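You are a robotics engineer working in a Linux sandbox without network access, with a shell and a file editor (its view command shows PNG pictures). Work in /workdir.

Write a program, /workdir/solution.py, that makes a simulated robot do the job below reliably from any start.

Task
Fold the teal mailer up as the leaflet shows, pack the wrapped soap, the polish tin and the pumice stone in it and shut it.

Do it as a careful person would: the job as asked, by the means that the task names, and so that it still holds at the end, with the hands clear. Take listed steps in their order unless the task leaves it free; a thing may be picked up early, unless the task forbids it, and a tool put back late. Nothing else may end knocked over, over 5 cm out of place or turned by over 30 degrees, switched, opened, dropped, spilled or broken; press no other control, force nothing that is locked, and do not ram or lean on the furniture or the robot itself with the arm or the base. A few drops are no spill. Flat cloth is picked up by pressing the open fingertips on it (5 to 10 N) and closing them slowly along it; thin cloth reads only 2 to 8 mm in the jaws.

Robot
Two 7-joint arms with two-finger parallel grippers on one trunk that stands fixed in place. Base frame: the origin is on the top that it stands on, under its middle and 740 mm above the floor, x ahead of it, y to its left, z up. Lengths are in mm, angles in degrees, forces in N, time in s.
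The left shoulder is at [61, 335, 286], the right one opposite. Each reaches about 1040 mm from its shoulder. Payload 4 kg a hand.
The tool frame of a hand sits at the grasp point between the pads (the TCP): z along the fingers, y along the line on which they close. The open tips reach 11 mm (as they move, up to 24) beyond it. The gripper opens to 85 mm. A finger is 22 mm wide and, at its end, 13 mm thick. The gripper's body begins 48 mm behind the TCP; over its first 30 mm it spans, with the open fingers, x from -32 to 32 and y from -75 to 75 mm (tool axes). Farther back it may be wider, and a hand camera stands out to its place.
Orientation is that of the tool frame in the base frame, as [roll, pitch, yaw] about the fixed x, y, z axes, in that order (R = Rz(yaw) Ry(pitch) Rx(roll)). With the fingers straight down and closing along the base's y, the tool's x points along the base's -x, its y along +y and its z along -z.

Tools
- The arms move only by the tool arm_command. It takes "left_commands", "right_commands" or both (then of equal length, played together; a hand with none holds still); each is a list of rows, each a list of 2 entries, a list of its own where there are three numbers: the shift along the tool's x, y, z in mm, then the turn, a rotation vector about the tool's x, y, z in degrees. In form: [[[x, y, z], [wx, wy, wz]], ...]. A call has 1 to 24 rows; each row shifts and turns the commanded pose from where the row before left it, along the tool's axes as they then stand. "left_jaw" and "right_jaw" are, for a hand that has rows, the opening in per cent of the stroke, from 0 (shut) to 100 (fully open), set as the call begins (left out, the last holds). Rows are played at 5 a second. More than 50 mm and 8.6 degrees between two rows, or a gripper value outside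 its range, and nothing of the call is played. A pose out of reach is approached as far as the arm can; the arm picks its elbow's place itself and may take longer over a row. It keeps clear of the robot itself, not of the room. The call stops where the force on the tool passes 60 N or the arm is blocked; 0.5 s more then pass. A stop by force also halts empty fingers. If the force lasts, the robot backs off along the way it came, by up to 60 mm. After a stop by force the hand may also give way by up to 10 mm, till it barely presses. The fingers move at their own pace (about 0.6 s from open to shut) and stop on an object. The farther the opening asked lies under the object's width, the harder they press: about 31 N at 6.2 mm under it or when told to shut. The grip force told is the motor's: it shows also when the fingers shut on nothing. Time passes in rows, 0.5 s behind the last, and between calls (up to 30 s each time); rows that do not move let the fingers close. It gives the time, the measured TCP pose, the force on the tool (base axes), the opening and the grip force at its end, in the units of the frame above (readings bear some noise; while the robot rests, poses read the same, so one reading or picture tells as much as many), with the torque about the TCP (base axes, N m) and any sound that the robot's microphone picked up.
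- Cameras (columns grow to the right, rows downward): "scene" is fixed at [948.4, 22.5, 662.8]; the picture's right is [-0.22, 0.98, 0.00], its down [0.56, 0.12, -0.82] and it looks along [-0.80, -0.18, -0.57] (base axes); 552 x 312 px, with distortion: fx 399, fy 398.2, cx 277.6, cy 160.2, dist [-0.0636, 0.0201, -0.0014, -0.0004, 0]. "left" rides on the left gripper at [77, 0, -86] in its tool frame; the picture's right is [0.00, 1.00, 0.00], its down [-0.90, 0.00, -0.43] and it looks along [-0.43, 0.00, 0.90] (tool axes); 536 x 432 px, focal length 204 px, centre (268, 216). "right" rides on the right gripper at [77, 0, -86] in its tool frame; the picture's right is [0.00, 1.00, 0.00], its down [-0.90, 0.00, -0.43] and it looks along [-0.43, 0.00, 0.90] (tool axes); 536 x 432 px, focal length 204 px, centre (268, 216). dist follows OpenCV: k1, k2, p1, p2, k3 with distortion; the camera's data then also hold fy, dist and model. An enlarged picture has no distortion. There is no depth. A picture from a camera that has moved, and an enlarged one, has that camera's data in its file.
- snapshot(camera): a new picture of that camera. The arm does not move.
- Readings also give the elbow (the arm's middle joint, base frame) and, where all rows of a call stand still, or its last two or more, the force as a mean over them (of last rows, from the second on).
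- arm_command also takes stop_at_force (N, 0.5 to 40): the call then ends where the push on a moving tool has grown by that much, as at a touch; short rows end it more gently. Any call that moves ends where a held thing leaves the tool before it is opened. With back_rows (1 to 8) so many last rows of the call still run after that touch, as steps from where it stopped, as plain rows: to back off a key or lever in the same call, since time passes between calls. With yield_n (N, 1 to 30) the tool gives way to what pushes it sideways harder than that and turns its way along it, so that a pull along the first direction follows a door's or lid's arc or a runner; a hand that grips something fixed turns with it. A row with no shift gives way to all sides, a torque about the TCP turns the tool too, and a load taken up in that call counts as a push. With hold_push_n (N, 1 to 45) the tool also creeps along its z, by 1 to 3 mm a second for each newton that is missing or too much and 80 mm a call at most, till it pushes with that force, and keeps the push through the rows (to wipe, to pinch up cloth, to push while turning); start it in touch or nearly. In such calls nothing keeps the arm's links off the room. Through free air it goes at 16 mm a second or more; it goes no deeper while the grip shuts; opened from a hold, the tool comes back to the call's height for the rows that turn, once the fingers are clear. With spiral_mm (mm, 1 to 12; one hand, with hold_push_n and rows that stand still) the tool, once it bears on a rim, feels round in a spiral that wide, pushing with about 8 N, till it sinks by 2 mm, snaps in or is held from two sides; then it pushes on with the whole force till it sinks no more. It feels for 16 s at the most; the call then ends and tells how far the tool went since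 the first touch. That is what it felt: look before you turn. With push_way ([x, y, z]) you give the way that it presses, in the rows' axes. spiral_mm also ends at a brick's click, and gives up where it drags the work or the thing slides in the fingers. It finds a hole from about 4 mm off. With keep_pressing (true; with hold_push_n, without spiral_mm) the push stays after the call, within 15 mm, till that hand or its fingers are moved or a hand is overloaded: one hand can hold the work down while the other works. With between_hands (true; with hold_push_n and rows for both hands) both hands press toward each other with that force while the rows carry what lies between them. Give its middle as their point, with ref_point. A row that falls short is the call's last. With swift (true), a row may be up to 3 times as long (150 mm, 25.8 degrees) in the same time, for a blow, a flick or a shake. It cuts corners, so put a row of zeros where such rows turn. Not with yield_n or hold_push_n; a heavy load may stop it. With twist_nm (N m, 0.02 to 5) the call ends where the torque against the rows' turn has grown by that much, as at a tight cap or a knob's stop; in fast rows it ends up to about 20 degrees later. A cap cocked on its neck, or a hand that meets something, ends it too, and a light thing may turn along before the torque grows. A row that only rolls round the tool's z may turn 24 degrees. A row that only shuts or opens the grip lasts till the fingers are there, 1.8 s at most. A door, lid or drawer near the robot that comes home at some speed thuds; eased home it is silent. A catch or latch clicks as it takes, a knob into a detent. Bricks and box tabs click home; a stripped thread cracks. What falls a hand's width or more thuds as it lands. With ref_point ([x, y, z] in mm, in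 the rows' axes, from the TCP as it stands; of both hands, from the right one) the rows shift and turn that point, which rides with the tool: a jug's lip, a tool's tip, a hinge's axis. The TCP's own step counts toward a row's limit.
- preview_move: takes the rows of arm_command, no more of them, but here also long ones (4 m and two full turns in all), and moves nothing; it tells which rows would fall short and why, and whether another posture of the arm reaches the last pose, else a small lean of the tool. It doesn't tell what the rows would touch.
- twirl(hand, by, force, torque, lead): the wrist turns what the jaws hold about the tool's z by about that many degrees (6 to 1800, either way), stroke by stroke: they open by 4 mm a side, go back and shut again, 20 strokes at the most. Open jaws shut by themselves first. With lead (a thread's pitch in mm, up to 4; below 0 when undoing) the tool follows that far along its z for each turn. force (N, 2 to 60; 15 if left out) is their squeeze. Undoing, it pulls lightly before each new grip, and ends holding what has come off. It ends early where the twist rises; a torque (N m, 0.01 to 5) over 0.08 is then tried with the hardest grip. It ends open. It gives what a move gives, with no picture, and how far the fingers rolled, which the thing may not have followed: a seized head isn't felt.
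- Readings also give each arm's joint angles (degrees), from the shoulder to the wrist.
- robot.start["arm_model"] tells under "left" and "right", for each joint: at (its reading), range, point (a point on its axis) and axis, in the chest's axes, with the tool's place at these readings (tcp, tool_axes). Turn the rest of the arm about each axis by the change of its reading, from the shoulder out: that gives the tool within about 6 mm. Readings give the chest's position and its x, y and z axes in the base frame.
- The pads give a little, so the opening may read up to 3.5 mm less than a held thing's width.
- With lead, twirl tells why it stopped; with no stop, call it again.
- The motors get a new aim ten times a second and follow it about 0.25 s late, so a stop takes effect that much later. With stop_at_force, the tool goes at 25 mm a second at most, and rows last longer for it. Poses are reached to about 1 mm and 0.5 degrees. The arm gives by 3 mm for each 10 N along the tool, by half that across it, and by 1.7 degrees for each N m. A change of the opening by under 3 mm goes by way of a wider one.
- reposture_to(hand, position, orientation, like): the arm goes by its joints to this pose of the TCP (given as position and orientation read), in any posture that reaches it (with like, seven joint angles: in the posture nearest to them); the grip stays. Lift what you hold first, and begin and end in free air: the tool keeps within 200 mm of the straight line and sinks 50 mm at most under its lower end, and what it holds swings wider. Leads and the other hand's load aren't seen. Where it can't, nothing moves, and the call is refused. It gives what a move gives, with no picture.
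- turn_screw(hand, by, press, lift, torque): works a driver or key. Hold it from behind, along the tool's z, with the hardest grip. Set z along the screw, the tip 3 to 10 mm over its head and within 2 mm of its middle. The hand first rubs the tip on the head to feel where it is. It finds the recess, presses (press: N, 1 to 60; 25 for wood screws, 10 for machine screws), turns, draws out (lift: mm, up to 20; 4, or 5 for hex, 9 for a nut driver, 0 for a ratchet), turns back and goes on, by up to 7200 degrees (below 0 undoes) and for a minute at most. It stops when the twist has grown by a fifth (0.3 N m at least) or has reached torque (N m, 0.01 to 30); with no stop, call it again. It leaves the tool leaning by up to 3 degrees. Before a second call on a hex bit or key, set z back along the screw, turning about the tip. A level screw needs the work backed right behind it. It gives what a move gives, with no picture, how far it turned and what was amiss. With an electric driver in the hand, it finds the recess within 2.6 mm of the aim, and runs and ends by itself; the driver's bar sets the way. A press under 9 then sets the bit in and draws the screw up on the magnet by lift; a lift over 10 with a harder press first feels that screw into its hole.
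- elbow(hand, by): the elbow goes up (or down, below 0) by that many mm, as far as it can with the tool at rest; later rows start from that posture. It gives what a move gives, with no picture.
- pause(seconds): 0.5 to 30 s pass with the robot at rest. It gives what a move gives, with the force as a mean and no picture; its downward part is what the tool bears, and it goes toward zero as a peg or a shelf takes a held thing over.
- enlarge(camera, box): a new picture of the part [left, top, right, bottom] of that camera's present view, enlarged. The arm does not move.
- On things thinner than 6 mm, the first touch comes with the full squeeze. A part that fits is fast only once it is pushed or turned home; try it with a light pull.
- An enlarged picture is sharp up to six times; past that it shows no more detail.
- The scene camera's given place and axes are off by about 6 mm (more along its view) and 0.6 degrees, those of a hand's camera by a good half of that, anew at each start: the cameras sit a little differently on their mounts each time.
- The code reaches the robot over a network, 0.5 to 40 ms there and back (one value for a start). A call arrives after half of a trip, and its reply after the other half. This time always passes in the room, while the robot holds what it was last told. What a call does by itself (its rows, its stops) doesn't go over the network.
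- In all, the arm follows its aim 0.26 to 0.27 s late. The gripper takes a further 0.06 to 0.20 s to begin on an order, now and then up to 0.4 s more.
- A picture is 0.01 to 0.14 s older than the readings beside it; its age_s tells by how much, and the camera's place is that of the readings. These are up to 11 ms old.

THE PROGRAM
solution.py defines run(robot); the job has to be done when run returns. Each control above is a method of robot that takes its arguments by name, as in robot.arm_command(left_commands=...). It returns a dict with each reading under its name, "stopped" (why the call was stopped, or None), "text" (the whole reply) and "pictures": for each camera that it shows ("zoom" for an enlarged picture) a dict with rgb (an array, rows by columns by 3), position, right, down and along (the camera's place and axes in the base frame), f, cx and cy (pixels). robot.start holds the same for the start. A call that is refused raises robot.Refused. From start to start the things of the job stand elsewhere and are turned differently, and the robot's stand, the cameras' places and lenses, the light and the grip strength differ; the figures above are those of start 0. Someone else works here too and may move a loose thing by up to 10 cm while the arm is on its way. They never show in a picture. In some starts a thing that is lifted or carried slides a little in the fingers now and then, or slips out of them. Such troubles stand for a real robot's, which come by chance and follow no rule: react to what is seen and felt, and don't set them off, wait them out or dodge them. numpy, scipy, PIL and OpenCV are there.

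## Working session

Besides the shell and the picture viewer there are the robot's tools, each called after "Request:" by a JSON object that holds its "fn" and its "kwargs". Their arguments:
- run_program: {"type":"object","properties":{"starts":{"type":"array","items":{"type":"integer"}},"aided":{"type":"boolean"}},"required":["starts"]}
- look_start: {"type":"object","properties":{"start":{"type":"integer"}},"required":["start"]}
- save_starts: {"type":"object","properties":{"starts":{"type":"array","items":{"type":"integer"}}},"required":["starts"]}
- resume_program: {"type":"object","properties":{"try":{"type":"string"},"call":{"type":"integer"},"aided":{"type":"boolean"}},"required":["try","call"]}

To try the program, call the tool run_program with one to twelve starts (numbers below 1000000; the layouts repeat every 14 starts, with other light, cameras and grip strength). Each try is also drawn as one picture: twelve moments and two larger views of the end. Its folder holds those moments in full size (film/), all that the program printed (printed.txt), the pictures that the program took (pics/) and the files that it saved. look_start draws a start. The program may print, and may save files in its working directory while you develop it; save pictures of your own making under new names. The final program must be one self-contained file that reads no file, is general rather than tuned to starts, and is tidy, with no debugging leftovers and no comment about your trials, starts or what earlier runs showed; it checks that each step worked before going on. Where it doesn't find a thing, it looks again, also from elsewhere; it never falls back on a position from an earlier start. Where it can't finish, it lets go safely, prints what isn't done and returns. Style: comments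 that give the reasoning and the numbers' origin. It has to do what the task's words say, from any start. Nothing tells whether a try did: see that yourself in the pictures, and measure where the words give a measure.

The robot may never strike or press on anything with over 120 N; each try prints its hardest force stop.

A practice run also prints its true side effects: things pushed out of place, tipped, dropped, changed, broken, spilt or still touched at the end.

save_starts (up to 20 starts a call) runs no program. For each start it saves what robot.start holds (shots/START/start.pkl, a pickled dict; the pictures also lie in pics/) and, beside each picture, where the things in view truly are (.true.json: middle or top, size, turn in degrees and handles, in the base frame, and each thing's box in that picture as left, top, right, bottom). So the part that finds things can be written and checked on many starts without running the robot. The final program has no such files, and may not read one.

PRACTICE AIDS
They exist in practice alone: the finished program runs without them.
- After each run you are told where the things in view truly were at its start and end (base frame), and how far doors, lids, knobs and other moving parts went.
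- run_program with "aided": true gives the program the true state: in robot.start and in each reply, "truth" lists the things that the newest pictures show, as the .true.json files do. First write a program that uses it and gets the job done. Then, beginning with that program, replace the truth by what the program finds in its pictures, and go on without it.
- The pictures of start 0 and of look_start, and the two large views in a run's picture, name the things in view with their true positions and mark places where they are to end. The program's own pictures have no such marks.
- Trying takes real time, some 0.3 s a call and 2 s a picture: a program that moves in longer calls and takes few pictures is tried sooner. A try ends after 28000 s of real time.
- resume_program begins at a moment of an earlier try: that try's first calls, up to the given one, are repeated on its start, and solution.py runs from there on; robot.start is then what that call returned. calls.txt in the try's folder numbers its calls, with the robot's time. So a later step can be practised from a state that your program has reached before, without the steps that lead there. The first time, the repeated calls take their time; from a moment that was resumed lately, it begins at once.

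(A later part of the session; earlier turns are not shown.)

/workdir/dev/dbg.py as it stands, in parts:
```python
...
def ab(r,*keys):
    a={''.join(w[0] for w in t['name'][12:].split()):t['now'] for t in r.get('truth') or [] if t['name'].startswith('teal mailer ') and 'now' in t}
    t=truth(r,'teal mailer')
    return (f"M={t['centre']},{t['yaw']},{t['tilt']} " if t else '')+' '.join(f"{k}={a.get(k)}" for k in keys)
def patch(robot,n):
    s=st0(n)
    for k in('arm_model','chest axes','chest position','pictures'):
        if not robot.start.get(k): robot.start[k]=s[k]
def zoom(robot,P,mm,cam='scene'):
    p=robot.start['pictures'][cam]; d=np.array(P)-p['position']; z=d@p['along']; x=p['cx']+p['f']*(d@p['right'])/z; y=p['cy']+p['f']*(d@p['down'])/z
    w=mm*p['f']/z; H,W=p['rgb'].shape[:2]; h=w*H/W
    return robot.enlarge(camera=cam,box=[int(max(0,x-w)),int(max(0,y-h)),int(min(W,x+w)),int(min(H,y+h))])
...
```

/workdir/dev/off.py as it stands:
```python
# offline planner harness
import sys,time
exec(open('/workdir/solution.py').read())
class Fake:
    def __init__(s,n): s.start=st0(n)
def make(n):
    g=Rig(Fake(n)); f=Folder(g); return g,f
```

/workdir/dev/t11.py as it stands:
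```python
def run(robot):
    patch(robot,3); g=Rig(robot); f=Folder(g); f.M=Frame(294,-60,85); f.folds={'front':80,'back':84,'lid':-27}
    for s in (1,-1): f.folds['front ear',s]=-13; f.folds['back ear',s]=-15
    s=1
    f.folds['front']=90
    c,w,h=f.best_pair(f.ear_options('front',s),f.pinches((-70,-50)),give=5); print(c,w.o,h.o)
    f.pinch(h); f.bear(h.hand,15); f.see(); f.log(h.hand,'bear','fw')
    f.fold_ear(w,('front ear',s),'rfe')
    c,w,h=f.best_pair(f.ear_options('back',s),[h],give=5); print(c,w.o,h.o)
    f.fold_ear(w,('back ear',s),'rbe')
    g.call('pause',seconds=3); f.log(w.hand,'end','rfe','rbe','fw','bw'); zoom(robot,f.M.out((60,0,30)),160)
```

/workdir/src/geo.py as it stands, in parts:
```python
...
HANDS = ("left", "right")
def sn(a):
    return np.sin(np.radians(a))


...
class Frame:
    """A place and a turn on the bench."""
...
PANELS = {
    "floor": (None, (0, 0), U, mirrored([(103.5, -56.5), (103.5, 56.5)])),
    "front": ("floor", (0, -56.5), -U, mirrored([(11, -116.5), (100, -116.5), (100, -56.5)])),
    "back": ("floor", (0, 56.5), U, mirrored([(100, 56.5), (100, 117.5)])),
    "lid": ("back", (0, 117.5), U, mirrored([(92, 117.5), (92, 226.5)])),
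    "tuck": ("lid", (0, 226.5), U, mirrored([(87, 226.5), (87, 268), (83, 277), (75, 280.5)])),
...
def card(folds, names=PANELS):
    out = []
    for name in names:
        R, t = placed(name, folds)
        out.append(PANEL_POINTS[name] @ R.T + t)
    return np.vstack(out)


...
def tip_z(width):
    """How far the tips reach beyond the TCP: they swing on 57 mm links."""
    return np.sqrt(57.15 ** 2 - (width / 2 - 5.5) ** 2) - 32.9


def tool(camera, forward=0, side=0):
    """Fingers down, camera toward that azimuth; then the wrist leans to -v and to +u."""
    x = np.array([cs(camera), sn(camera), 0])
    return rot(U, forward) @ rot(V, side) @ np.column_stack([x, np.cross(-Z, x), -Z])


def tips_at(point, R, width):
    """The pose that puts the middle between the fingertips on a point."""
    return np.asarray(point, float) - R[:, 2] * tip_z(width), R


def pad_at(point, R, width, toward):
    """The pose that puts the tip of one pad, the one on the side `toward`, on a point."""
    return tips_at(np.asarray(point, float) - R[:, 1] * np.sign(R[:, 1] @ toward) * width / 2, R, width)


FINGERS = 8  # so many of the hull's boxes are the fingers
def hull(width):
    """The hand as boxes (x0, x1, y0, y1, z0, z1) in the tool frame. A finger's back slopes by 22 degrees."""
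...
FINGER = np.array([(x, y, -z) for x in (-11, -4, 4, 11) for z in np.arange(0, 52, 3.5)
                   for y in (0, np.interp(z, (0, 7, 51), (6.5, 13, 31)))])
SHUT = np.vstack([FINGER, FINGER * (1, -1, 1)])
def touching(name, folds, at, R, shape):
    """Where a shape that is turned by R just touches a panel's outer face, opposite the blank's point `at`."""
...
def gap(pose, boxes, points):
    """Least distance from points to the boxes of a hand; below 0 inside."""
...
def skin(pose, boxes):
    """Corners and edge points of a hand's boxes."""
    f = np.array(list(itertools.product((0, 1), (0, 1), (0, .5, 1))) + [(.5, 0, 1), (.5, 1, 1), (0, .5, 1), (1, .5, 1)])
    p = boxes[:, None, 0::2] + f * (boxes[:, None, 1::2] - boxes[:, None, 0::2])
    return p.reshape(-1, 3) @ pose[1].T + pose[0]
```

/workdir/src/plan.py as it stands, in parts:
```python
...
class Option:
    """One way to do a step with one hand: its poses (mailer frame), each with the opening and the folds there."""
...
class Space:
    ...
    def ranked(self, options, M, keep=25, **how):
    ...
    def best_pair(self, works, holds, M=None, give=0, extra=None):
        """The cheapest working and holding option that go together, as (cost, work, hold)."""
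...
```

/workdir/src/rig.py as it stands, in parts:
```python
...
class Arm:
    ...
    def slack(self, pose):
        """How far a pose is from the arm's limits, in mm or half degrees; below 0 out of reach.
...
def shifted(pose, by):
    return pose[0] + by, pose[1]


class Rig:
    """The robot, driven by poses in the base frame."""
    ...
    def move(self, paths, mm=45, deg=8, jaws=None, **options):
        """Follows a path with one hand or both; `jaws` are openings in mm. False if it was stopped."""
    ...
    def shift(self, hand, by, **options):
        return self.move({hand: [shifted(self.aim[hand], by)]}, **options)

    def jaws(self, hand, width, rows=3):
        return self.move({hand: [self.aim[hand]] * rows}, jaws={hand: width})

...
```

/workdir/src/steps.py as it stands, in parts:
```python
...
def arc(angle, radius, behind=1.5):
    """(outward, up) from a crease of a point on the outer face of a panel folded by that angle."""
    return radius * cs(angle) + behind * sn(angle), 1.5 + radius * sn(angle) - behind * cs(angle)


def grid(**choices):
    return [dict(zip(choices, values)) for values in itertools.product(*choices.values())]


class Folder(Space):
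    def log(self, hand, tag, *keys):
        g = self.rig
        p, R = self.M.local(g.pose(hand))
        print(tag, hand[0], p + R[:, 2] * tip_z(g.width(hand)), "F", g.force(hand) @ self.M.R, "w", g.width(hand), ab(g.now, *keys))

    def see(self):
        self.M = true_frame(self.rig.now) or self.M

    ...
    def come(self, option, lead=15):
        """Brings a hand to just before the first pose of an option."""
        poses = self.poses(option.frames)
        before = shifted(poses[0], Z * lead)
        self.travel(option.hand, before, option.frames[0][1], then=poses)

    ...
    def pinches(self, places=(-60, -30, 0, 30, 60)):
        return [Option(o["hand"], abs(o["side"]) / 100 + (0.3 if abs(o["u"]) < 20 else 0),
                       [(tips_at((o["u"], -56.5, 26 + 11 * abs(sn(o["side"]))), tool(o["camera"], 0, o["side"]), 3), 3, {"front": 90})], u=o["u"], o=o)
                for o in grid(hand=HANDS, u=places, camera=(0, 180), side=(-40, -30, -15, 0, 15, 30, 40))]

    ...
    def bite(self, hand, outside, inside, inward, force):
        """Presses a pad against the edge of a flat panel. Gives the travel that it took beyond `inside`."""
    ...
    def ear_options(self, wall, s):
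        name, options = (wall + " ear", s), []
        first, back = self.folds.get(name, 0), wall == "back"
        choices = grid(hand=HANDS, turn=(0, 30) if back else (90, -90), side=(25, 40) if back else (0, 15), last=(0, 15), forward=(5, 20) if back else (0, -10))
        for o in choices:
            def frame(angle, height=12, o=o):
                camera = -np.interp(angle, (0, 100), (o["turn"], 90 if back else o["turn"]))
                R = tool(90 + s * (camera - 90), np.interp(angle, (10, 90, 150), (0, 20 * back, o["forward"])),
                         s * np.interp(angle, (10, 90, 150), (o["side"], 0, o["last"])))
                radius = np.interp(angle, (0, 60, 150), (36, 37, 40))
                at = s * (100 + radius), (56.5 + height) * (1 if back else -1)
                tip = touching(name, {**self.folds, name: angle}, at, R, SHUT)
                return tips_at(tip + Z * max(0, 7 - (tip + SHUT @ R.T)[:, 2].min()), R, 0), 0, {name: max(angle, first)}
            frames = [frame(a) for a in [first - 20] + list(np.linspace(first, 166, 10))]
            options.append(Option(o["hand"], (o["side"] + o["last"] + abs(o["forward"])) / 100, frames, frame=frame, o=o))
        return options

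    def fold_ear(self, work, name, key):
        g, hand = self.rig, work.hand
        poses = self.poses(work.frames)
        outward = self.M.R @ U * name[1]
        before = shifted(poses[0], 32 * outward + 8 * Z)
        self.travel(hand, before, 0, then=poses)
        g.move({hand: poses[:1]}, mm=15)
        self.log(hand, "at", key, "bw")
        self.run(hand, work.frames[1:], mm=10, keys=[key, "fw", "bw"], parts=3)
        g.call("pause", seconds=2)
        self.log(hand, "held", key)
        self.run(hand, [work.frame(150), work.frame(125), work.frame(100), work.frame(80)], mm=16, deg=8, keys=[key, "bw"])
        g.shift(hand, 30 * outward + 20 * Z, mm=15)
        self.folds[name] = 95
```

```bash
cd /workdir; cat >> dev/off.py <<'EOF'
def why(f,o,M=None):
    M=M or f.M
    for pose,w,folds in o.frames:
        P=M.pose(pose); B=hull(w)
        gs={n:gap(pose,B[FINGERS:],card({**f.folds,**folds},[n])) for n in PANELS}; n=min(gs,key=gs.get)
        print('  ',pose[0]+pose[1][:,2]*tip_z(w),{k:round(v) for k,v in folds.items()},'slack',round(f.rig.arms[o.hand].slack(P)),n,round(gs[n]),'robot',round(gap(P,B,f.robot_points)),'low',round(skin(P,B[FINGERS:])[:,2].min()))
EOF
cat > /tmp/o.py <<'EOF'
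exec(open('dev/off.py').read())
g,f=make(3); f.M=Frame(294,-60,85); f.folds={'front':90,'back':82,'lid':-27}
for s in (1,-1): f.folds['front ear',s]=-13; f.folds['back ear',s]=-15
f.folds['front ear',1]=95
for o in f.ear_options('back',1):
    if o.hand=='left' and o.o['last']==0 and o.o['forward']==20: print(o.o); why(f,o)
EOF
python3 /tmp/o.py
```

```text
{'hand': 'left', 'turn': 0, 'side': 25, 'last': 0, 'forward': 20}
   [101.9 117.6  11.6] {('back ear', 1): -15} slack -61 ('wing', 1) -25 robot 57 low 45
   [125.3 102.4  11.6] {('back ear', 1): -15} slack -62 ('wing', 1) -8 robot 81 low 45
   [138.6  84.1  11.9] {('back ear', 1): 5} slack -53 ('wing', 1) 3 robot 98 low 45
   [144.8  67.6  12.1] {('back ear', 1): 25} slack -10 ('back ear', 1) 10 robot 140 low 47
   [145.8  51.8  14.3] {('back ear', 1): 45} slack 47 ('back ear', 1) 9 robot 50 low 52
   [141.3  36.4  16.4] {('back ear', 1): 65} slack 105 ('back ear', 1) 10 robot 50 low 55
   [129.2  22.8  18.4] {('back ear', 1): 86} slack 129 ('front ear', 1) 11 robot 50 low 55
   [110.2  15.7  19.3] {('back ear', 1): 106} slack 121 ('front ear', 1) 7 robot 50 low 56
   [90.6 17.1 19.2] {('back ear', 1): 126} slack 119 ('front ear', 1) 8 robot 50 low 55
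   [74.9 24.5 18.1] {('back ear', 1): 146} slack 119 ('front ear', 1) 13 robot 50 low 54
   [64.2 36.6 16.4] {('back ear', 1): 166} slack 121 ('front ear', 1) 20 robot 50 low 53
{'hand': 'left', 'turn': 0, 'side': 40, 'last': 0, 'forward': 20}
   [ 99.5 121.1  14.1] {('back ear', 1): -15} slack -102 ('wing', 1) -7 robot 52 low 29
   [124.8 104.2  14.1] {('back ear', 1): -15} slack -92 ('wing', 1) 3 robot 69 low 29
   [138.3  81.4  14.4] {('back ear', 1): 5} slack -71 ('back ear', 1) 14 robot 90 low 29
   [142.8  63.4  13.6] {('back ear', 1): 25} slack -31 ('back ear', 1) 14 robot 148 low 41
   [142.2  48.3  14.8] {('back ear', 1): 45} slack 28 ('back ear', 1) 13 robot 50 low 47
   [137.8  34.8  16.7] {('back ear', 1): 65} slack 94 ('back ear', 1) 12 robot 50 low 53
   [128.7  22.8  18.4] {('back ear', 1): 86} slack 130 ('front ear', 1) 11 robot 50 low 55
   [110.2  15.7  19.3] {('back ear', 1): 106} slack 121 ('front ear', 1) 7 robot 50 low 56
   [90.6 17.1 19.2] {('back ear', 1): 126} slack 119 ('front ear', 1) 8 robot 50 low 55
   [74.9 24.5 18.1] {('back ear', 1): 146} slack 119 ('front ear', 1) 13 robot 50 low 54
   [64.2 36.6 16.4] {('back ear', 1): 166} slack 121 ('front ear', 1) 20 robot 50 low 53
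{'hand': 'left', 'turn': 30, 'side': 25, 'last': 0, 'forward': 20}
   [105.7 112.3  12.4] {('back ear', 1): -15} slack -59 ('wing', 1) -24 robot 88 low 42
   [124.8 104.1  12.4] {('back ear', 1): -15} slack -64 ('wing', 1) -10 robot 93 low 42
   [138.7  85.8  12.4] {('back ear', 1): 5} slack -54 ('wing', 1) -6 robot 50 low 41
   [144.7  67.5  12.1] {('back ear', 1): 25} slack -10 ('wing', 1) 2 robot 50 low 44
   [144.2  50.3  14.5] {('back ear', 1): 45} slack 49 ('back ear', 1) 8 robot 50 low 50
   [139.9  35.8  16.5] {('back ear', 1): 65} slack 107 ('back ear', 1) 9 robot 50 low 54
   [128.5  22.8  18.4] {('back ear', 1): 86} slack 129 ('back ear', 1) 11 robot 50 low 55
   [110.2  15.7  19.3] {('back ear', 1): 106} slack 121 ('front ear', 1) 7 robot 50 low 56
   [90.6 17.1 19.2] {('back ear', 1): 126} slack 119 ('front ear', 1) 8 robot 50 low 55
   [74.9 24.5 18.1] {('back ear', 1): 146} slack 119 ('front ear', 1) 13 robot 50 low 54
   [64.2 36.6 16.4] {('back ear', 1): 166} slack 121 ('front ear', 1) 20 robot 50 low 53
{'hand': 'left', 'turn': 30, 'side': 40, 'last': 0, 'forward': 20}
   [102.3 117.1  15.2] {('back ear', 1): -15} slack -99 ('wing', 1) -8 robot 50 low 27
   [124.4 105.9  15.2] {('back ear', 1): -15} slack -94 ('wing', 1) 2 robot 55 low 27
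   [138.2  80.3  15.2] {('back ear', 1): 5} slack -70 ('back ear', 1) 14 robot 76 low 25
   [142.   61.8  13.8] {('back ear', 1): 25} slack -29 ('back ear', 1) 14 robot 120 low 32
   [140.8  47.   15. ] {('back ear', 1): 45} slack 30 ('back ear', 1) 12 robot 50 low 44
   [136.4  34.2  16.8] {('back ear', 1): 65} slack 95 ('back ear', 1) 11 robot 50 low 52
   [128.1  22.7  18.4] {('back ear', 1): 86} slack 130 ('back ear', 1) 11 robot 50 low 55
   [110.2  15.7  19.3] {('back ear', 1): 106} slack 121 ('front ear', 1) 7 robot 50 low 56
   [90.6 17.1 19.2] {('back ear', 1): 126} slack 119 ('front ear', 1) 8 robot 50 low 55
   [74.9 24.5 18.1] {('back ear', 1): 146} slack 119 ('front ear', 1) 13 robot 50 low 54
   [64.2 36.6 16.4] {('back ear', 1): 166} slack 121 ('front ear', 1) 20 robot 50 low 53
```

```bash
cd /workdir; python3 - <<'EOF'
s=open('src/steps.py').read()
a=s.index("        choices = grid(hand=HANDS, turn="); b=s.index("    def fold_ear")
s=s[:a]+'''        if back:
            choices = grid(hand=HANDS, turn=(0, 45, 90), side=(0, 15, 30), ahead=(15, 30, 40), last=(0, 15), forward=(10, 25))
        else:
            choices = grid(hand=HANDS, turn=(90, -90), side=(0, 15), ahead=(0,), last=(0, 15), forward=(0, -10))
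        for o in choices:
            def frame(angle, o=o):
                camera = -np.interp(angle, (10, 100), (o["turn"], 90 if back else o["turn"]))
                R = tool(90 + s * (camera - 90), np.interp(angle, (30, 150), (o["ahead"], o["forward"])),
                         s * np.interp(angle, (10, 90, 150), (o["side"], 0, o["last"])))
                radius = np.interp(angle, (10, 60, 150), (46 if back else 38, 37, 40))
                at = s * (100 + radius), 68.5 * (1 if back else -1)
                tip = touching(name, {**self.folds, name: angle}, at, R, SHUT)
                return tips_at(tip + Z * max(0, 7 - (tip + SHUT @ R.T)[:, 2].min()), R, 0), 0, {name: max(angle, first)}
            frames = [frame(a) for a in np.linspace(first, 166, 10)]
            behind = shifted(frames[0][0], V * (12 if back else -12)), 0, {}
            options.append(Option(o["hand"], (o["side"] + o["ahead"] + o["last"] + abs(o["forward"])) / 150, [behind] + frames, frame=frame, o=o))
        return options

'''+s[b:]
open('src/steps.py','w').write(s)
EOF
cat > /tmp/o.py <<'EOF'
exec(open('dev/off.py').read())
g,f=make(3); f.M=Frame(294,-60,85); f.folds={'front':90,'back':82,'lid':-27}
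for s in (1,-1): f.folds['front ear',s]=-13; f.folds['back ear',s]=-15
f.folds['front ear',1]=95
t=time.time(); O=f.ear_options('back',1); print(time.time()-t)
r=f.ranked([o for o in O if o.hand=='left'],f.M,give=5)
for c,o in r[:6]: print(round(c,2),o.o)
why(f,r[0][1])
EOF
./mk dev/t11.py; python3 /tmp/o.py
```

```text
built
2.492732048034668
0.98 {'hand': 'left', 'turn': 90, 'side': 30, 'ahead': 40, 'last': 0, 'forward': 10}
1.08 {'hand': 'left', 'turn': 90, 'side': 30, 'ahead': 40, 'last': 15, 'forward': 10}
1.08 {'hand': 'left', 'turn': 90, 'side': 30, 'ahead': 40, 'last': 0, 'forward': 25}
1.1 {'hand': 'left', 'turn': 0, 'side': 30, 'ahead': 30, 'last': 0, 'forward': 10}
1.15 {'hand': 'left', 'turn': 45, 'side': 30, 'ahead': 30, 'last': 0, 'forward': 10}
1.18 {'hand': 'left', 'turn': 90, 'side': 30, 'ahead': 40, 'last': 15, 'forward': 25}
   [131.6 129.3  16.6] {} slack 76 ('wing', 1) 0 robot 124 low 17
   [131.6 117.3  16.6] {('back ear', 1): -15} slack 88 ('back ear', 1) 1 robot 134 low 17
   [150.4 105.   16.6] {('back ear', 1): 5} slack 97 ('back ear', 1) 5 robot 50 low 17
   [155.3  73.9  16.1] {('back ear', 1): 25} slack 109 ('back ear', 1) 8 robot 50 low 21
   [149.7  51.7  15. ] {('back ear', 1): 45} slack 109 ('back ear', 1) 8 robot 50 low 32
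   [139.3  35.5  16.6] {('back ear', 1): 65} slack 111 ('back ear', 1) 10 robot 50 low 44
   [127.5  22.7  18.4] {('back ear', 1): 86} slack 111 ('front ear', 1) 9 robot 50 low 51
   [110.   15.8  19.3] {('back ear', 1): 106} slack 118 ('front ear', 1) 6 robot 50 low 55
   [91.6 16.3 19.3] {('back ear', 1): 126} slack 129 ('front ear', 1) 11 robot 50 low 57
   [75.7 23.3 18.3] {('back ear', 1): 146} slack 129 ('back ear', 1) 17 robot 50 low 59
   [64.4 35.9 16.5] {('back ear', 1): 166} slack 126 ('back ear', 1) 15 robot 50 low 57
```

Request:
{"fn": "resume_program", "kwargs": {"try": "runs/032_start3", "call": 74, "aided": true}}

```text
start 3: the program ran to its end; ended at 216 s after 28 calls; force stops 0; side effects: set box front is still touched; picture: runs/034_start3/film.png
truly, at the start (base frame, mm): teal mailer middle [266.0, -64.0, 2.0], turned 79.0 degrees; wrapped soap middle [292.0, 239.0, 9.0], turned -12.0 degrees; teal mailer inside top [263.0, -63.0, 3.0], turned 79.0 degrees; polish tin middle [206.0, 323.0, 9.0], turned -16.0 degrees; pumice stone middle [157.0, 201.0, 9.0], turned 19.0 degrees; teal mailer right front ear middle [375.0, 42.0, 2.0], turned to -0.0 degrees (shut 90.0, open 0.0); teal mailer front wall middle [352.0, -81.0, 2.0], turned to -0.0 degrees (shut 90.0, open 0.0); teal mailer right outer wall middle [292.0, 67.0, 2.0], turned to 0.0 degrees (shut 90.0, open 0.0); teal mailer right wall top middle [299.0, 100.0, 2.0], turned to 0.0 degrees (shut 90.0, open 0.0); teal mailer right inner wall middle [306.0, 133.0, 2.0], turned to 0.0 degrees (shut 90.0, open 0.0); teal mailer right back ear middle [207.0, 75.0, 2.0], turned to 0.0 degrees (shut 90.0, open 0.0); teal mailer back wall middle [181.0, -47.0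, 2.0], turned to -0.0 degrees (shut 90.0, open 0.0); teal mailer left front ear middle [326.0, -203.0, 2.0], turned to -0.0 degrees (shut 90.0, open 0.0); terminal cap middle [295.0, 395.0, 13.0], turned 90.0 degrees; teal mailer left outer wall middle [240.0, -196.0, 2.0], turned to -0.0 degrees (shut 90.0, open 0.0); terminal cap middle [295.0, 450.0, 13.0], turned 90.0 degrees
truly, at the end (base frame, mm): teal mailer middle [293.0, -58.0, 2.0], turned 85.0 degrees; wrapped soap middle [292.0, 239.0, 9.0], turned -12.0 degrees; teal mailer inside top [289.0, -58.0, 3.0], turned 85.0 degrees; pumice stone middle [157.0, 201.0, 9.0], turned 19.0 degrees; teal mailer left front ear middle [344.0, -188.0, 31.0], turned to -12.6 degrees (shut 90.0, open 0.0); teal mailer right wall top middle [308.0, 109.0, 2.0], turned to 0.0 degrees (shut 90.0, open 0.0); teal mailer right outer wall middle [305.0, 75.0, 2.0], turned to 0.0 degrees (shut 90.0, open 0.0); teal mailer right inner wall middle [311.0, 142.0, 2.0], turned to 0.0 degrees (shut 90.0, open 0.0); teal mailer right back ear middle [260.0, 45.0, 37.0], turned to 89.9 degrees (shut 90.0, open 0.0); teal mailer front wall middle [350.0, -63.0, 32.0], turned to 89.9 degrees (shut 90.0, open 0.0); teal mailer right front ear middle [335.0, 45.0, 31.0], turned to 74.1 degrees (shut 90.0, open 0.0); teal mailer left outer wall middle [281.0, -192.0, 2.0], turned to 0.1 degrees (shut 90.0, open 0.0); teal mailer right lid wing middle [187.0, 66.0, 97.0], turned to 1.3 degrees (shut 90.0, open 0.0); teal mailer left wall top middle [278.0, -226.0, 2.0], turned to 0.3 degrees (shut 90.0, open 0.0); teal mailer left back ear middle [211.0, -176.0, 27.0], turned to -13.8 degrees (shut 90.0, open 0.0); teal mailer back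 wall middle [227.0, -52.0, 30.0], turned to 70.5 degrees (shut 90.0, open 0.0)
truly, parts that move: teal mailer right front ear turns from 90 (shut) to 0 (open) degrees: -0 at the start, -12.7 to 166.4 on the way, 74.1 at the end; teal mailer front wall turns from 90 (shut) to 0 (open) degrees: -0 at the start, -0 to 96.1 on the way, 89.9 at the end; teal mailer right outer wall turns from 90 (shut) to 0 (open) degrees: 0 at the start, 0 to 0.5 on the way, 0 at the end; teal mailer right wall top turns from 90 (shut) to 0 (open) degrees: 0 at the start, 0 to 0 on the way, 0 at the end; teal mailer right inner wall turns from 90 (shut) to 0 (open) degrees: 0 at the start, 0 to 0 on the way, 0 at the end; teal mailer right back ear turns from 90 (shut) to 0 (open) degrees: 0 at the start, -30.2 to 160.7 on the way, 89.9 at the end; teal mailer back wall turns from 90 (shut) to 0 (open) degrees: -0 at the start, -0 to 124.4 on the way, 70.5 at the end; teal mailer left front ear turns from 90 (shut) to 0 (open) degrees: -0 at the start, -12.7 to -0 on the way, -12.6 at the end
0.41623760467728443 {'hand': 'left', 'turn': 90, 'side': 15, 'ahead': 0, 'last': 15, 'forward': -10} {'hand': 'right', 'u': -70, 'camera': 180, 'side': 0}
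pinch r [-70.5 -54.2  27.2] F [-0.4  1.2  0.1] w 3.0 M=[292.0, -59.0, 2.0],85.0,0 fw=89.7
bear r [-71.3 -56.7  27.2] F [-2.6  2.4 12.2] w 3.0 M=[292.0, -59.0, 2.0],85.0,0 fw=89.4
at l [133.6 -93.1  14.4] F [0.9 0.3 0.6] w 0.0 M=[292.0, -59.0, 2.0],85.0,0 rfe=-12.7 bw=80.1
{('front ear', 1): np.float64(46.66666666666667)} l [144.2 -47.3  13.6] F [ 1.2 -2.5  0.4] w 0.0 M=[290.0, -60.0, 2.0],87.0,0 rfe=33.7 fw=89.8 bw=80.1
{('front ear', 1): np.float64(106.33333333333334)} l [114.1 -14.1  13.5] F [ 0.5 -0.3 -0.1] w 0.0 M=[292.0, -59.0, 2.0],86.0,0 rfe=114.0 fw=89.5 bw=None
{('front ear', 1): np.float64(166.0)} l [ 65.7 -34.6  13.5] F [0.5 0.7 0.6] w 0.0 M=[292.0, -59.0, 2.0],85.0,0 rfe=166.4 fw=89.6 bw=80.1
held l [ 66.  -34.8  13.3] F [0.4 0.9 0.4] w 0.0 M=[292.0, -59.0, 2.0],85.0,0 rfe=166.1
{('front ear', 1): 80} l [132.2 -24.8  13.8] F [ 0.  -0.5  0.3] w 0.0 M=[294.0, -58.0, 2.0],85.0,0 rfe=72.0 bw=80.1
1.165693180249989 {'hand': 'left', 'turn': 0, 'side': 30, 'ahead': 30, 'last': 15, 'forward': 10} {'hand': 'right', 'u': -70, 'camera': 180, 'side': 0}
at l [130.  134.5  15.7] F [-0.2 -0.3  1.1] w 0.0 M=[294.0, -58.0, 2.0],85.0,0 rbe=-13.8 bw=80.1
{('back ear', 1): np.float64(45.33333333333333)} l [149.3  49.   14.9] F [ 2.2  0.5 -0.1] w 0.0 M=[293.0, -58.0, 2.0],85.0,0 rbe=37.9 fw=89.9 bw=None
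{('back ear', 1): np.float64(105.66666666666666)} l [109.9  14.6  18.2] F [ 1.  -1.  -1.6] w 0.0 M=[293.0, -58.0, 2.0],85.0,0 rbe=95.6 fw=89.9 bw=72.4
{('back ear', 1): np.float64(166.0)} l [64.9 34.1 15.9] F [-0.3 -1.7 -0.8] w 0.0 M=[293.0, -59.0, 2.0],85.0,0 rbe=160.7 fw=89.9 bw=70.5
held l [65.2 34.1 15.9] F [ 0.3 -0.2  1. ] w 0.0 M=[293.0, -59.0, 2.0],85.0,0 rbe=160.7
{('back ear', 1): 80} l [133.5  24.5  17.2] F [0.6 0.2 0.2] w 0.0 M=[293.0, -58.0, 2.0],85.0,0 rbe=89.9 bw=None
end l [163.7  23.8  35.9] F [0.7 0.2 0.1] w 0.0 M=[293.0, -58.0, 2.0],85.0,0 rfe=74.1 rbe=89.9 fw=89.9 bw=None
```

```bash
cd /workdir; python3 - <<'EOF'
s=open('src/steps.py').read()
s=s.replace("at = s * (100 + radius), 68.5 * (1 if back else -1)","at = s * (100 + radius), 71 if back else -79")
s=s.replace("""        self.run(hand, [work.frame(150), work.frame(125), work.frame(100), work.frame(80)], mm=16, deg=8, keys=[key, "bw"])
        g.shift(hand, 30 * outward + 20 * Z, mm=15)
""","""        self.run(hand, [(shifted(work.frame(a)[0], Z * up), 0, a) for a, up in ((145, 0), (120, 6), (95, 16), (80, 50))], mm=16, deg=8, keys=[key, "bw"])
""")
s+='''
    def roll_options(self, s):
        outer, top, inner, options = ("outer", s), ("top", s), ("inner", s), []
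        for o in grid(hand=HANDS, camera=(-90,), forward=(0, 15, 30), side=(0, 15)):
            def lift(angle, radius, o=o):
                out, up = arc(angle, radius)
                R = tool(o["camera"], o["forward"], s * 5)
                up += 11 * sn(o["forward"]) - np.interp(angle, (0, 5), (1, 0))
                return pad_at((s * (103.5 + out), 0, up), R, 54, s * U), 54, {outer: angle}

            def over(angle, fold, radius, lean, o=o):
                R = tool(o["camera"], o["forward"] * np.interp(fold, (0, 90), (1, 0.5)), s * lean)
                folds = {outer: angle, top: fold}
                tip = touching(inner, folds, (s * (170.5 + radius), 0), R, FINGER * (1, -s * np.sign(R[0, 1]), 1))
                return pad_at(tip, R, 54, -s * U), 54, folds

            def down(z, lean, width, fold, o=o):
                R = tool(o["camera"], o["forward"] / 2 * lean / 25, s * lean)
                return pad_at((s * 106.5, 0, z), R, width, s * U), width, {outer: 90, top: 90, inner: fold}
            lifts = [lift(0, 138)] + [lift(a, r) for a, r in ((0, 125), (20, 125), (40, 125), (60, 116), (88, 110))]
            overs = ([over(a, 0, 44, o["side"]) for a in (30, 45, 60, 75)] + [over(90, 0, 44, 18)]
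                     + [over(90, f, 42, 25) for f in (20, 40, 60, 75)] + [down(42, 25, 54, 0), down(36, 15, 54, 18), down(34, 5, 54, 30)])
            options.append(Option(o["hand"], (o["forward"] + 15 - o["side"]) / 100, lifts + overs, lift=lift, lifts=lifts, overs=overs, down=down, o=o))
        return options

    def roll(self, work, s):
        g, hand = self.rig, work.hand
        keys = ["lr"[s > 0] + k for k in ("ow", "wt", "iw", "fe", "be")]
        self.come(work)
        off = self.bite(hand, work.lifts[0], work.lift(0, 125.5), -s * U, 6)
        self.run(hand, [(shifted(work.lift(a, 125.5)[0], off), 0, a) for a in (5, 10, 20, 30, 40)], mm=5, keys=keys, parts=2)
        self.run(hand, work.lifts[4:], mm=8, keys=keys, parts=2)
        self.run(hand, [work.lift(60, 112), work.lift(36, 115), work.lift(36, 140)], mm=15, keys=keys)
        first = work.overs[0][0]
        up = Z * 70
        g.move({hand: [shifted(g.aim[hand], Z * 30), self.M.pose(shifted(first, up)), self.M.pose(first)]}, mm=25)
        self.log(hand, "behind", *keys)
        self.run(hand, work.overs[1:], mm=7, deg=4, keys=keys, parts=6)
        for z, width in ((33, 40), (29, 26), (29, 9)):
            self.run(hand, [work.down(z, 0, width, 0)], keys=keys)
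            g.jaws(hand, width if width > 10 else 0, 2)
            self.log(hand, f"jaws {width}", *keys)
        print([l for l in g.heard.split("\\n") if "click" in l.lower() or "sound" in l.lower()])
'''
open('src/steps.py','w').write(s)
EOF
cat > dev/t12.py <<'EOF'
def run(robot):
    patch(robot,3); g=Rig(robot); f=Folder(g); f.see(); f.folds={'front':90,'back':71,'lid':-27}
    f.folds['front ear',-1]=-13; f.folds['back ear',-1]=-15; f.folds['front ear',1]=74; f.folds['back ear',1]=90
    s=1; g.aim['right']=shifted(g.aim['right'],-3*Z)
    h=[o for o in f.pinches((-70,)) if o.o==dict(hand='right',u=-70,camera=180,side=0)][0]
    c,w,h=f.best_pair([o for o in f.ear_options('front',s) if o.hand=='left'],[h],give=5); print(c,w.o,h.o)
    w.frames[0]=w.frame(55)
    f.fold_ear(w,('front ear',s),'rfe')
    c,w,h=f.best_pair(f.roll_options(s),[h],give=5); print(c,w.o,h.o)
    f.roll(w,s)
    g.jaws('left',40); g.shift('left',Z*80); f.log('left','end','row','rwt','riw','bw'); zoom(robot,f.M.out((60,0,30)),160)
EOF
./mk dev/t12.py; cat > /tmp/o.py <<'EOF'
exec(open('dev/off.py').read())
g,f=make(3); f.M=Frame(294,-60,85); f.folds={'front':90,'back':71,'lid':-27}
f.folds['front ear',1]=95;f.folds['back ear',1]=95
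h=[o for o in f.pinches((-70,)) if o.o==dict(hand='right',u=-70,camera=180,side=0)][0]
c,w,h=f.best_pair(f.roll_options(1),[h],give=5); print(c,w and w.o)
why(f,w or f.roll_options(1)[0])
EOF
python3 /tmp/o.py; tail -2 runs/034_start3/calls.txt
```

```text
built
0.8203536328264621 {'hand': 'left', 'camera': -90, 'forward': 15, 'side': 15}
   [214.6  -0.6   4.1] {('outer', 1): 0} slack 118 ('inner', 1) 40 robot 50 low 39
   [201.6  -0.6   4.1] {('outer', 1): 0} slack 122 ('front ear', 1) 34 robot 50 low 39
   [194.6  -0.6  48. ] {('outer', 1): 20} slack 132 ('inner', 1) 40 robot 50 low 83
   [173.3  -0.6  85.8] {('outer', 1): 40} slack 122 ('inner', 1) 40 robot 50 low 120
   [135.9  -0.6 106.3] {('outer', 1): 60} slack 113 ('inner', 1) 32 robot 50 low 141
   [ 81.9  -0.6 116.5] {('outer', 1): 88} slack 107 ('inner', 1) 26 robot 50 low 151
   [254.9   1.8  -0.3] {('outer', 1): 30, ('top', 1): 0} slack 92 ('inner', 1) -2 robot 50 low 23
   [234.4   1.8  46.9] {('outer', 1): 45, ('top', 1): 0} slack 100 ('inner', 1) 9 robot 50 low 71
   [207.1   1.8  78.2] {('outer', 1): 60, ('top', 1): 0} slack 112 ('inner', 1) 19 robot 50 low 102
   [175.6   1.8  97.3] {('outer', 1): 75, ('top', 1): 0} slack 125 ('inner', 1) 25 robot 50 low 121
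   [141.4   2.2 104.4] {('outer', 1): 90, ('top', 1): 0} slack 125 ('inner', 1) 29 robot 50 low 125
   [117.9   2.6  98.9] {('outer', 1): 90, ('top', 1): 20} slack 108 ('inner', 1) 34 robot 50 low 111
   [101.2   2.3  91.7] {('outer', 1): 90, ('top', 1): 40} slack 105 ('inner', 1) 39 robot 50 low 104
   [87.8  2.  78.3] {('outer', 1): 90, ('top', 1): 60} slack 100 ('inner', 1) 44 robot 50 low 91
   [81.9  1.7 66.3] {('outer', 1): 90, ('top', 1): 75} slack 94 ('top', 1) 36 robot 50 low 80
   [82.  -1.5 53.3] {('outer', 1): 90, ('top', 1): 90, ('inner', 1): 0} slack 89 ('outer', 1) 25 robot 50 low 67
   [80.4 -0.5 43. ] {('outer', 1): 90, ('top', 1): 90, ('inner', 1): 18} slack 105 ('top', 1) 18 robot 50 low 70
   [79.6 -0.1 36.4] {('outer', 1): 90, ('top', 1): 90, ('inner', 1): 30} slack 129 ('outer', 1) 16 robot 50 low 75
101 215.7 s pause
102 215.7 s enlarge
```

```bash
cd /workdir; python3 - <<'EOF'
s=open('src/steps.py').read()
s=s.replace("""            def down(z, lean, width, fold, o=o):""","""            def behind(angle, o=o):
                out, up = arc(angle, 125.5)
                R = tool(o["camera"], o["forward"], s * o["side"])
                tip = np.array([s * (103.5 + out), 0, up]) - R @ (0, -s * np.sign(R[0, 1]) * 17, -17)
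                return pad_at(tip, R, 54, -s * U), 54, {outer: angle}

            def down(z, lean, width, fold, o=o):""")
s=s.replace("""[over(a, 0, 44, o["side"]) for a in (30, 45, 60, 75)]""","""[behind(a) for a in (30, 45, 60, 75)]""")
open('src/steps.py','w').write(s)
EOF
./mk dev/t12.py; python3 /tmp/o.py | sed -n '1p;8,14p'
```

```text
built
0.12287168194797536 {'hand': 'left', 'camera': -90, 'forward': 0, 'side': 15}
   [251.    0.   35.1] {('outer', 1): 30} slack 19 ('inner', 1) 26 robot 50 low 63
   [231.4   0.   61.4] {('outer', 1): 45} slack 30 ('inner', 1) 26 robot 50 low 89
   [205.6   0.   81.6] {('outer', 1): 60} slack 43 ('inner', 1) 27 robot 50 low 109
   [175.5   0.   94.5] {('outer', 1): 75} slack 57 ('inner', 1) 27 robot 50 low 122
   [141.2   0.  104.2] {('outer', 1): 90, ('top', 1): 0} slack 65 ('inner', 1) 34 robot 50 low 128
   [117.1   0.   98.2] {('outer', 1): 90, ('top', 1): 20} slack 52 ('inner', 1) 37 robot 50 low 114
   [100.    0.   90.5] {('outer', 1): 90, ('top', 1): 40} slack 56 ('inner', 1) 41 robot 50 low 106
```

Request:
{"fn": "resume_program", "kwargs": {"try": "runs/034_start3", "call": 101, "aided": true}}

```text
start 3: the program ran to its end; ended at 270 s after 36 calls; force stops 0; side effects: set box front is still touched; picture: runs/035_start3/film.png
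truly, at the start (base frame, mm): teal mailer middle [266.0, -64.0, 2.0], turned 79.0 degrees; wrapped soap middle [292.0, 239.0, 9.0], turned -12.0 degrees; teal mailer inside top [263.0, -63.0, 3.0], turned 79.0 degrees; polish tin middle [206.0, 323.0, 9.0], turned -16.0 degrees; pumice stone middle [157.0, 201.0, 9.0], turned 19.0 degrees; teal mailer right front ear middle [375.0, 42.0, 2.0], turned to -0.0 degrees (shut 90.0, open 0.0); teal mailer front wall middle [352.0, -81.0, 2.0], turned to -0.0 degrees (shut 90.0, open 0.0); teal mailer right outer wall middle [292.0, 67.0, 2.0], turned to 0.0 degrees (shut 90.0, open 0.0); teal mailer right wall top middle [299.0, 100.0, 2.0], turned to 0.0 degrees (shut 90.0, open 0.0); teal mailer right inner wall middle [306.0, 133.0, 2.0], turned to 0.0 degrees (shut 90.0, open 0.0); teal mailer right back ear middle [207.0, 75.0, 2.0], turned to 0.0 degrees (shut 90.0, open 0.0); teal mailer back wall middle [181.0, -47.0, 2.0], turned to -0.0 degrees (shut 90.0, open 0.0); teal mailer left front ear middle [326.0, -203.0, 2.0], turned to -0.0 degrees (shut 90.0, open 0.0); terminal cap middle [295.0, 395.0, 13.0], turned 90.0 degrees; teal mailer left outer wall middle [240.0, -196.0, 2.0], turned to -0.0 degrees (shut 90.0, open 0.0); terminal cap middle [295.0, 450.0, 13.0], turned 90.0 degrees
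truly, at the end (base frame, mm): teal mailer middle [294.0, -58.0, 2.0], turned 85.0 degrees; wrapped soap middle [292.0, 239.0, 9.0], turned -12.0 degrees; teal mailer inside top [290.0, -57.0, 3.0], turned 85.0 degrees; polish tin middle [206.0, 323.0, 9.0], turned -16.0 degrees; pumice stone middle [157.0, 201.0, 9.0], turned 19.0 degrees; teal mailer left front ear middle [344.0, -187.0, 31.0], turned to -12.6 degrees (shut 90.0, open 0.0); teal mailer front wall middle [350.0, -63.0, 32.0], turned to 89.9 degrees (shut 90.0, open 0.0); teal mailer left outer wall middle [282.0, -191.0, 2.0], turned to 0.1 degrees (shut 90.0, open 0.0); teal mailer right back ear middle [261.0, 46.0, 37.0], turned to 88.9 degrees (shut 90.0, open 0.0); teal mailer right front ear middle [334.0, 39.0, 31.0], turned to 88.7 degrees (shut 90.0, open 0.0); teal mailer left wall top middle [278.0, -225.0, 2.0], turned to 0.3 degrees (shut 90.0, open 0.0); teal mailer right lid wing middle [189.0, 67.0, 99.0], turned to 1.2 degrees (shut 90.0, open 0.0); teal mailer right outer wall middle [306.0, 76.0, 2.0], turned to 0.0 degrees (shut 90.0, open 0.0); teal mailer left back ear middle [211.0, -175.0, 27.0], turned to -13.7 degrees (shut 90.0, open 0.0); teal mailer back wall middle [228.0, -52.0, 31.0], turned to 71.8 degrees (shut 90.0, open 0.0); teal mailer right wall top middle [309.0, 109.0, 2.0], turned to -0.0 degrees (shut 90.0, open 0.0)
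truly, parts that move: teal mailer right front ear turns from 90 (shut) to 0 (open) degrees: -0 at the start, -12.7 to 166.5 on the way, 88.7 at the end; teal mailer front wall turns from 90 (shut) to 0 (open) degrees: -0 at the start, -0 to 89.9 on the way, 89.9 at the end; teal mailer right outer wall turns from 90 (shut) to 0 (open) degrees: 0 at the start, 0 to 0 on the way, 0 at the end; teal mailer right wall top turns from 90 (shut) to 0 (open) degrees: 0 at the start, 0 to 0 on the way, -0 at the end; teal mailer right inner wall turns from 90 (shut) to 0 (open) degrees: 0 at the start, 0 to 0 on the way, -0 at the end; teal mailer right back ear turns from 90 (shut) to 0 (open) degrees: 0 at the start, -13.8 to 161.2 on the way, 88.9 at the end; teal mailer back wall turns from 90 (shut) to 0 (open) degrees: -0 at the start, -0 to 83.5 on the way, 71.8 at the end; teal mailer left front ear turns from 90 (shut) to 0 (open) degrees: -0 at the start, -12.7 to -0 on the way, -12.6 at the end
('outer', 1): 60} l [134.8  -0.5 104. ] F [-0.   0.4  0.7] w 53.8 M=[294.0, -58.0, 2.0],85.0,0 row=0.0 rwt=-0.0 riw=-0.0 rfe=96.1 rbe=90.0
{('outer', 1): 88} l [ 80.1   0.2 112.9] F [ 0.4 -1.   0. ] w 53.8 M=[294.0, -58.0, 2.0],85.0,0 row=0.0 rwt=None riw=None rfe=96.1 rbe=90.0
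{('outer', 1): 36} l [190.5  -0.7  84.3] F [-0.2  1.1 -0.9] w 53.8 M=[294.0, -58.0, 2.0],85.0,0 row=0.0 rwt=-0.0 riw=-0.0 rfe=96.1 rbe=90.0
behind l [256.6  -0.9  45.8] F [ 1.   0.3 -0.6] w 53.8 M=[294.0, -58.0, 2.0],85.0,0 row=0.0 rwt=-0.0 riw=-0.0 rfe=None rbe=90.0
{('outer', 1): 60} l [209.7   0.2  92.3] F [ 0.6 -0.8 -0.2] w 53.8 M=[294.0, -58.0, 2.0],85.0,0 row=0.0 rwt=-0.0 riw=-0.0 rfe=96.1 rbe=90.0
{('outer', 1): 90, ('top', 1): 0} l [139.3  -1.2 102.9] F [-0.6 -0.5  0. ] w 53.8 M=[294.0, -58.0, 2.0],85.0,0 row=0.0 rwt=-0.0 riw=-0.0 rfe=96.1 rbe=90.0
{('outer', 1): 90, ('top', 1): 40} l [99.2 -0.5 89.6] F [ 0.7 -0.2 -0.5] w 53.8 M=[294.0, -58.0, 2.0],85.0,0 row=0.0 rwt=-0.0 riw=-0.0 rfe=96.1 rbe=90.0
{('outer', 1): 90, ('top', 1): 75} l [80.5  0.4 64.2] F [ 0.2  0.1 -0.8] w 53.8 M=[294.0, -58.0, 2.0],85.0,0 row=0.0 rwt=-0.0 riw=-0.0 rfe=96.1 rbe=90.0
{('outer', 1): 90, ('top', 1): 90, ('inner', 1): 18} l [79.7 -0.5 42.8] F [-0.3  0.1 -0.5] w 53.8 M=[294.0, -58.0, 2.0],85.0,0 row=0.0 rwt=-0.0 riw=-0.0 rfe=96.1 rbe=90.0
{('outer', 1): 90, ('top', 1): 90, ('inner', 1): 30} l [79.  -0.6 36.2] F [-0.1  0.1  0.5] w 53.8 M=[294.0, -58.0, 2.0],85.0,0 row=0.0 rwt=-0.0 riw=-0.0 rfe=96.1 rbe=90.0
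{('outer', 1): 90, ('top', 1): 90, ('inner', 1): 0} l [86.1 -0.7 35.6] F [-0.2 -0.4  0.5] w 53.8 M=[294.0, -58.0, 2.0],85.0,0 row=0.0 rwt=-0.0 riw=-0.0 rfe=96.1 rbe=90.0
jaws 40 l [86.1  0.5 33.2] F [ 0.1 -0.3 -0.1] w 40.2 M=[294.0, -58.0, 2.0],85.0,0 row=0.0 rwt=-0.0 riw=-0.0 rfe=96.1 rbe=90.0
{('outer', 1): 90, ('top', 1): 90, ('inner', 1): 0} l [93.   0.3 29.7] F [ 0.  -0.3 -0.4] w 40.2 M=[294.0, -58.0, 2.0],85.0,0 row=0.0 rwt=-0.0 riw=-0.0 rfe=96.1 rbe=90.0
jaws 26 l [93.1  0.4 28.3] F [-0.6  0.7  0.8] w 26.0 M=[294.0, -58.0, 2.0],85.0,0 row=0.0 rwt=-0.0 riw=-0.0 rfe=96.1 rbe=90.0
{('outer', 1): 90, ('top', 1): 90, ('inner', 1): 0} l [101.3  -0.1  29.3] F [-0.4 -0.8 -0.6] w 26.0 M=[294.0, -58.0, 2.0],85.0,0 row=0.0 rwt=-0.0 riw=-0.0 rfe=96.1 rbe=90.0
jaws 9 l [101.3  -0.1  29. ] F [-0.5  0.3  1.4] w 3.2 M=[294.0, -58.0, 2.0],85.0,0 row=0.0 rwt=-0.0 riw=-0.0 rfe=88.7 rbe=88.9
[]
end l [100.6  -1.1 112. ] F [-0.2 -0.5  1.1] w 40.2 M=[294.0, -58.0, 2.0],85.0,0 row=0.0 rwt=None riw=None bw=71.8
```

```bash
cd /workdir; head -18 runs/035_start3/printed.txt | cut -c1-220; sed -n '102,120p' runs/035_start3/calls.txt
```

```text
0.10099373068738977 {'hand': 'left', 'turn': 90, 'side': 0, 'ahead': 0, 'last': 15, 'forward': 0} {'hand': 'right', 'u': -70, 'camera': 180, 'side': 0}
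at l [141.4 -41.   22. ] F [-0.6  0.2  0. ] w 0.1 M=[293.0, -58.0, 2.0],85.0,0 rfe=76.5 bw=71.8
{('front ear', 1): np.float64(104.66666666666666)} l [111.2 -13.8  22.9] F [-0.1 -0.1 -0.6] w 0.1 M=[293.0, -58.0, 2.0],85.0,0 rfe=94.8 fw=89.8 bw=71.8
{('front ear', 1): np.float64(135.33333333333331)} l [ 84.4 -15.6  23.5] F [-0.3  0.9 -0.2] w 0.1 M=[294.0, -58.0, 2.0],85.0,0 rfe=132.4 fw=89.7 bw=71.8
{('front ear', 1): np.float64(166.0)} l [ 63.7 -32.3  23.3] F [-0.5  1.6  0. ] w 0.1 M=[294.0, -57.0, 2.0],85.0,0 rfe=164.2 fw=89.8 bw=71.8
held l [ 63.6 -32.7  23.8] F [-0.7  0.9  1.2] w 0.1 M=[294.0, -57.0, 2.0],84.0,0 rfe=164.4
80 l [128.3 -24.   73.3] F [-0.3 -0.2  0.4] w 0.1 M=[294.0, -58.0, 2.0],85.0,0 rfe=96.1 bw=None
0.15 {'hand': 'left', 'camera': -90, 'forward': 0, 'side': 0} {'hand': 'right', 'u': -70, 'camera': 180, 'side': 0}
bite -2.0 2.5 l [205.1   0.    2.7] F [2.7 0.7 6.4] w 55.1 M=[294.0, -58.0, 2.0],85.0,0 
bite -0.8 1.9 l [203.7  -0.2   2.8] F [3.3 0.6 7. ] w 55.1 M=[294.0, -58.0, 2.0],85.0,0 
bite 0.2 1.3 l [202.7  -0.5   2.9] F [3.9 1.5 7.8] w 55.5 M=[294.0, -58.0, 2.0],85.0,0 
20 l [193.8  -0.4  45.4] F [-0.3 -0.5  0.3] w 53.8 M=[294.0, -58.0, 2.0],85.0,0 row=0.0 rwt=-0.0 riw=-0.0 rfe=96.1 rbe=90.0
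40 l [171.3   0.2  83. ] F [-0.   0.4 -0.2] w 53.8 M=[294.0, -58.0, 2.0],85.0,0 row=0.0 rwt=-0.0 riw=-0.0 rfe=96.1 rbe=90.0
{('outer', 1): 60} l [134.8  -0.5 104. ] F [-0.   0.4  0.7] w 53.8 M=[294.0, -58.0, 2.0],85.0,0 row=0.0 rwt=-0.0 riw=-0.0 rfe=96.1 rbe=90.0
{('outer', 1): 88} l [ 80.1   0.2 112.9] F [ 0.4 -1.   0. ] w 53.8 M=[294.0, -58.0, 2.0],85.0,0 row=0.0 rwt=None riw=None rfe=96.1 rbe=90.0
{('outer', 1): 36} l [190.5  -0.7  84.3] F [-0.2  1.1 -0.9] w 53.8 M=[294.0, -58.0, 2.0],85.0,0 row=0.0 rwt=-0.0 riw=-0.0 rfe=96.1 rbe=90.0
behind l [256.6  -0.9  45.8] F [ 1.   0.3 -0.6] w 53.8 M=[294.0, -58.0, 2.0],85.0,0 row=0.0 rwt=-0.0 riw=-0.0 rfe=None rbe=90.0
{('outer', 1): 60} l [209.7   0.2  92.3] F [ 0.6 -0.8 -0.2] w 53.8 M=[294.0, -58.0, 2.0],85.0,0 row=0.0 rwt=-0.0 riw=-0.0 rfe=96.1 rbe=90.0
102 216.6 s preview_move
103 217.9 s arm_command
104 218.7 s arm_command
105 219.8 s arm_command
106 221.3 s arm_command
107 222.5 s arm_command
108 223.6 s arm_command
109 226.1 s pause
110 228.5 s arm_command
111 229.3 s preview_move
112 230.5 s arm_command
113 232.0 s arm_command
114 233.6 s arm_command
115 234.7 s arm_command
116 235.8 s arm_command
117 238.6 s arm_command
118 241.1 s arm_command
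119 242.9 s arm_command
120 244.8 s arm_command
```

```bash
cd /workdir; python3 - <<'EOF'
s=open('src/steps.py').read()
s=s.replace("return pad_at((s * (103.5 + out), 0, up), R, 54, s * U), 54, {outer: angle}","return pad_at((s * (103.5 + out), -36, up), R, 54, s * U), 54, {outer: angle}")
s=s.replace("work.lift(0, 125.5), -s * U, 6)","work.lift(0, 125.5), -s * U, 11)")
s=s.replace("""        self.run(hand, work.lifts[4:], mm=8, keys=keys, parts=2)
""","""        self.run(hand, work.lifts[4:], mm=8, keys=keys, parts=2)
        if '=0.0' in ab(g.now, keys[0]): return
""")
open('src/steps.py','w').write(s)
s=open('dev/t12.py').read()
s=s.replace("""    c,w,h=f.best_pair([o for o in f.ear_options('front',s) if o.hand=='left'],[h],give=5); print(c,w.o,h.o)
    w.frames[0]=w.frame(55)
    f.fold_ear(w,('front ear',s),'rfe')
""","").replace("=74;","=96;")
open('dev/t12.py','w').write(s)
EOF
./mk dev/t12.py
```

```text
built
```

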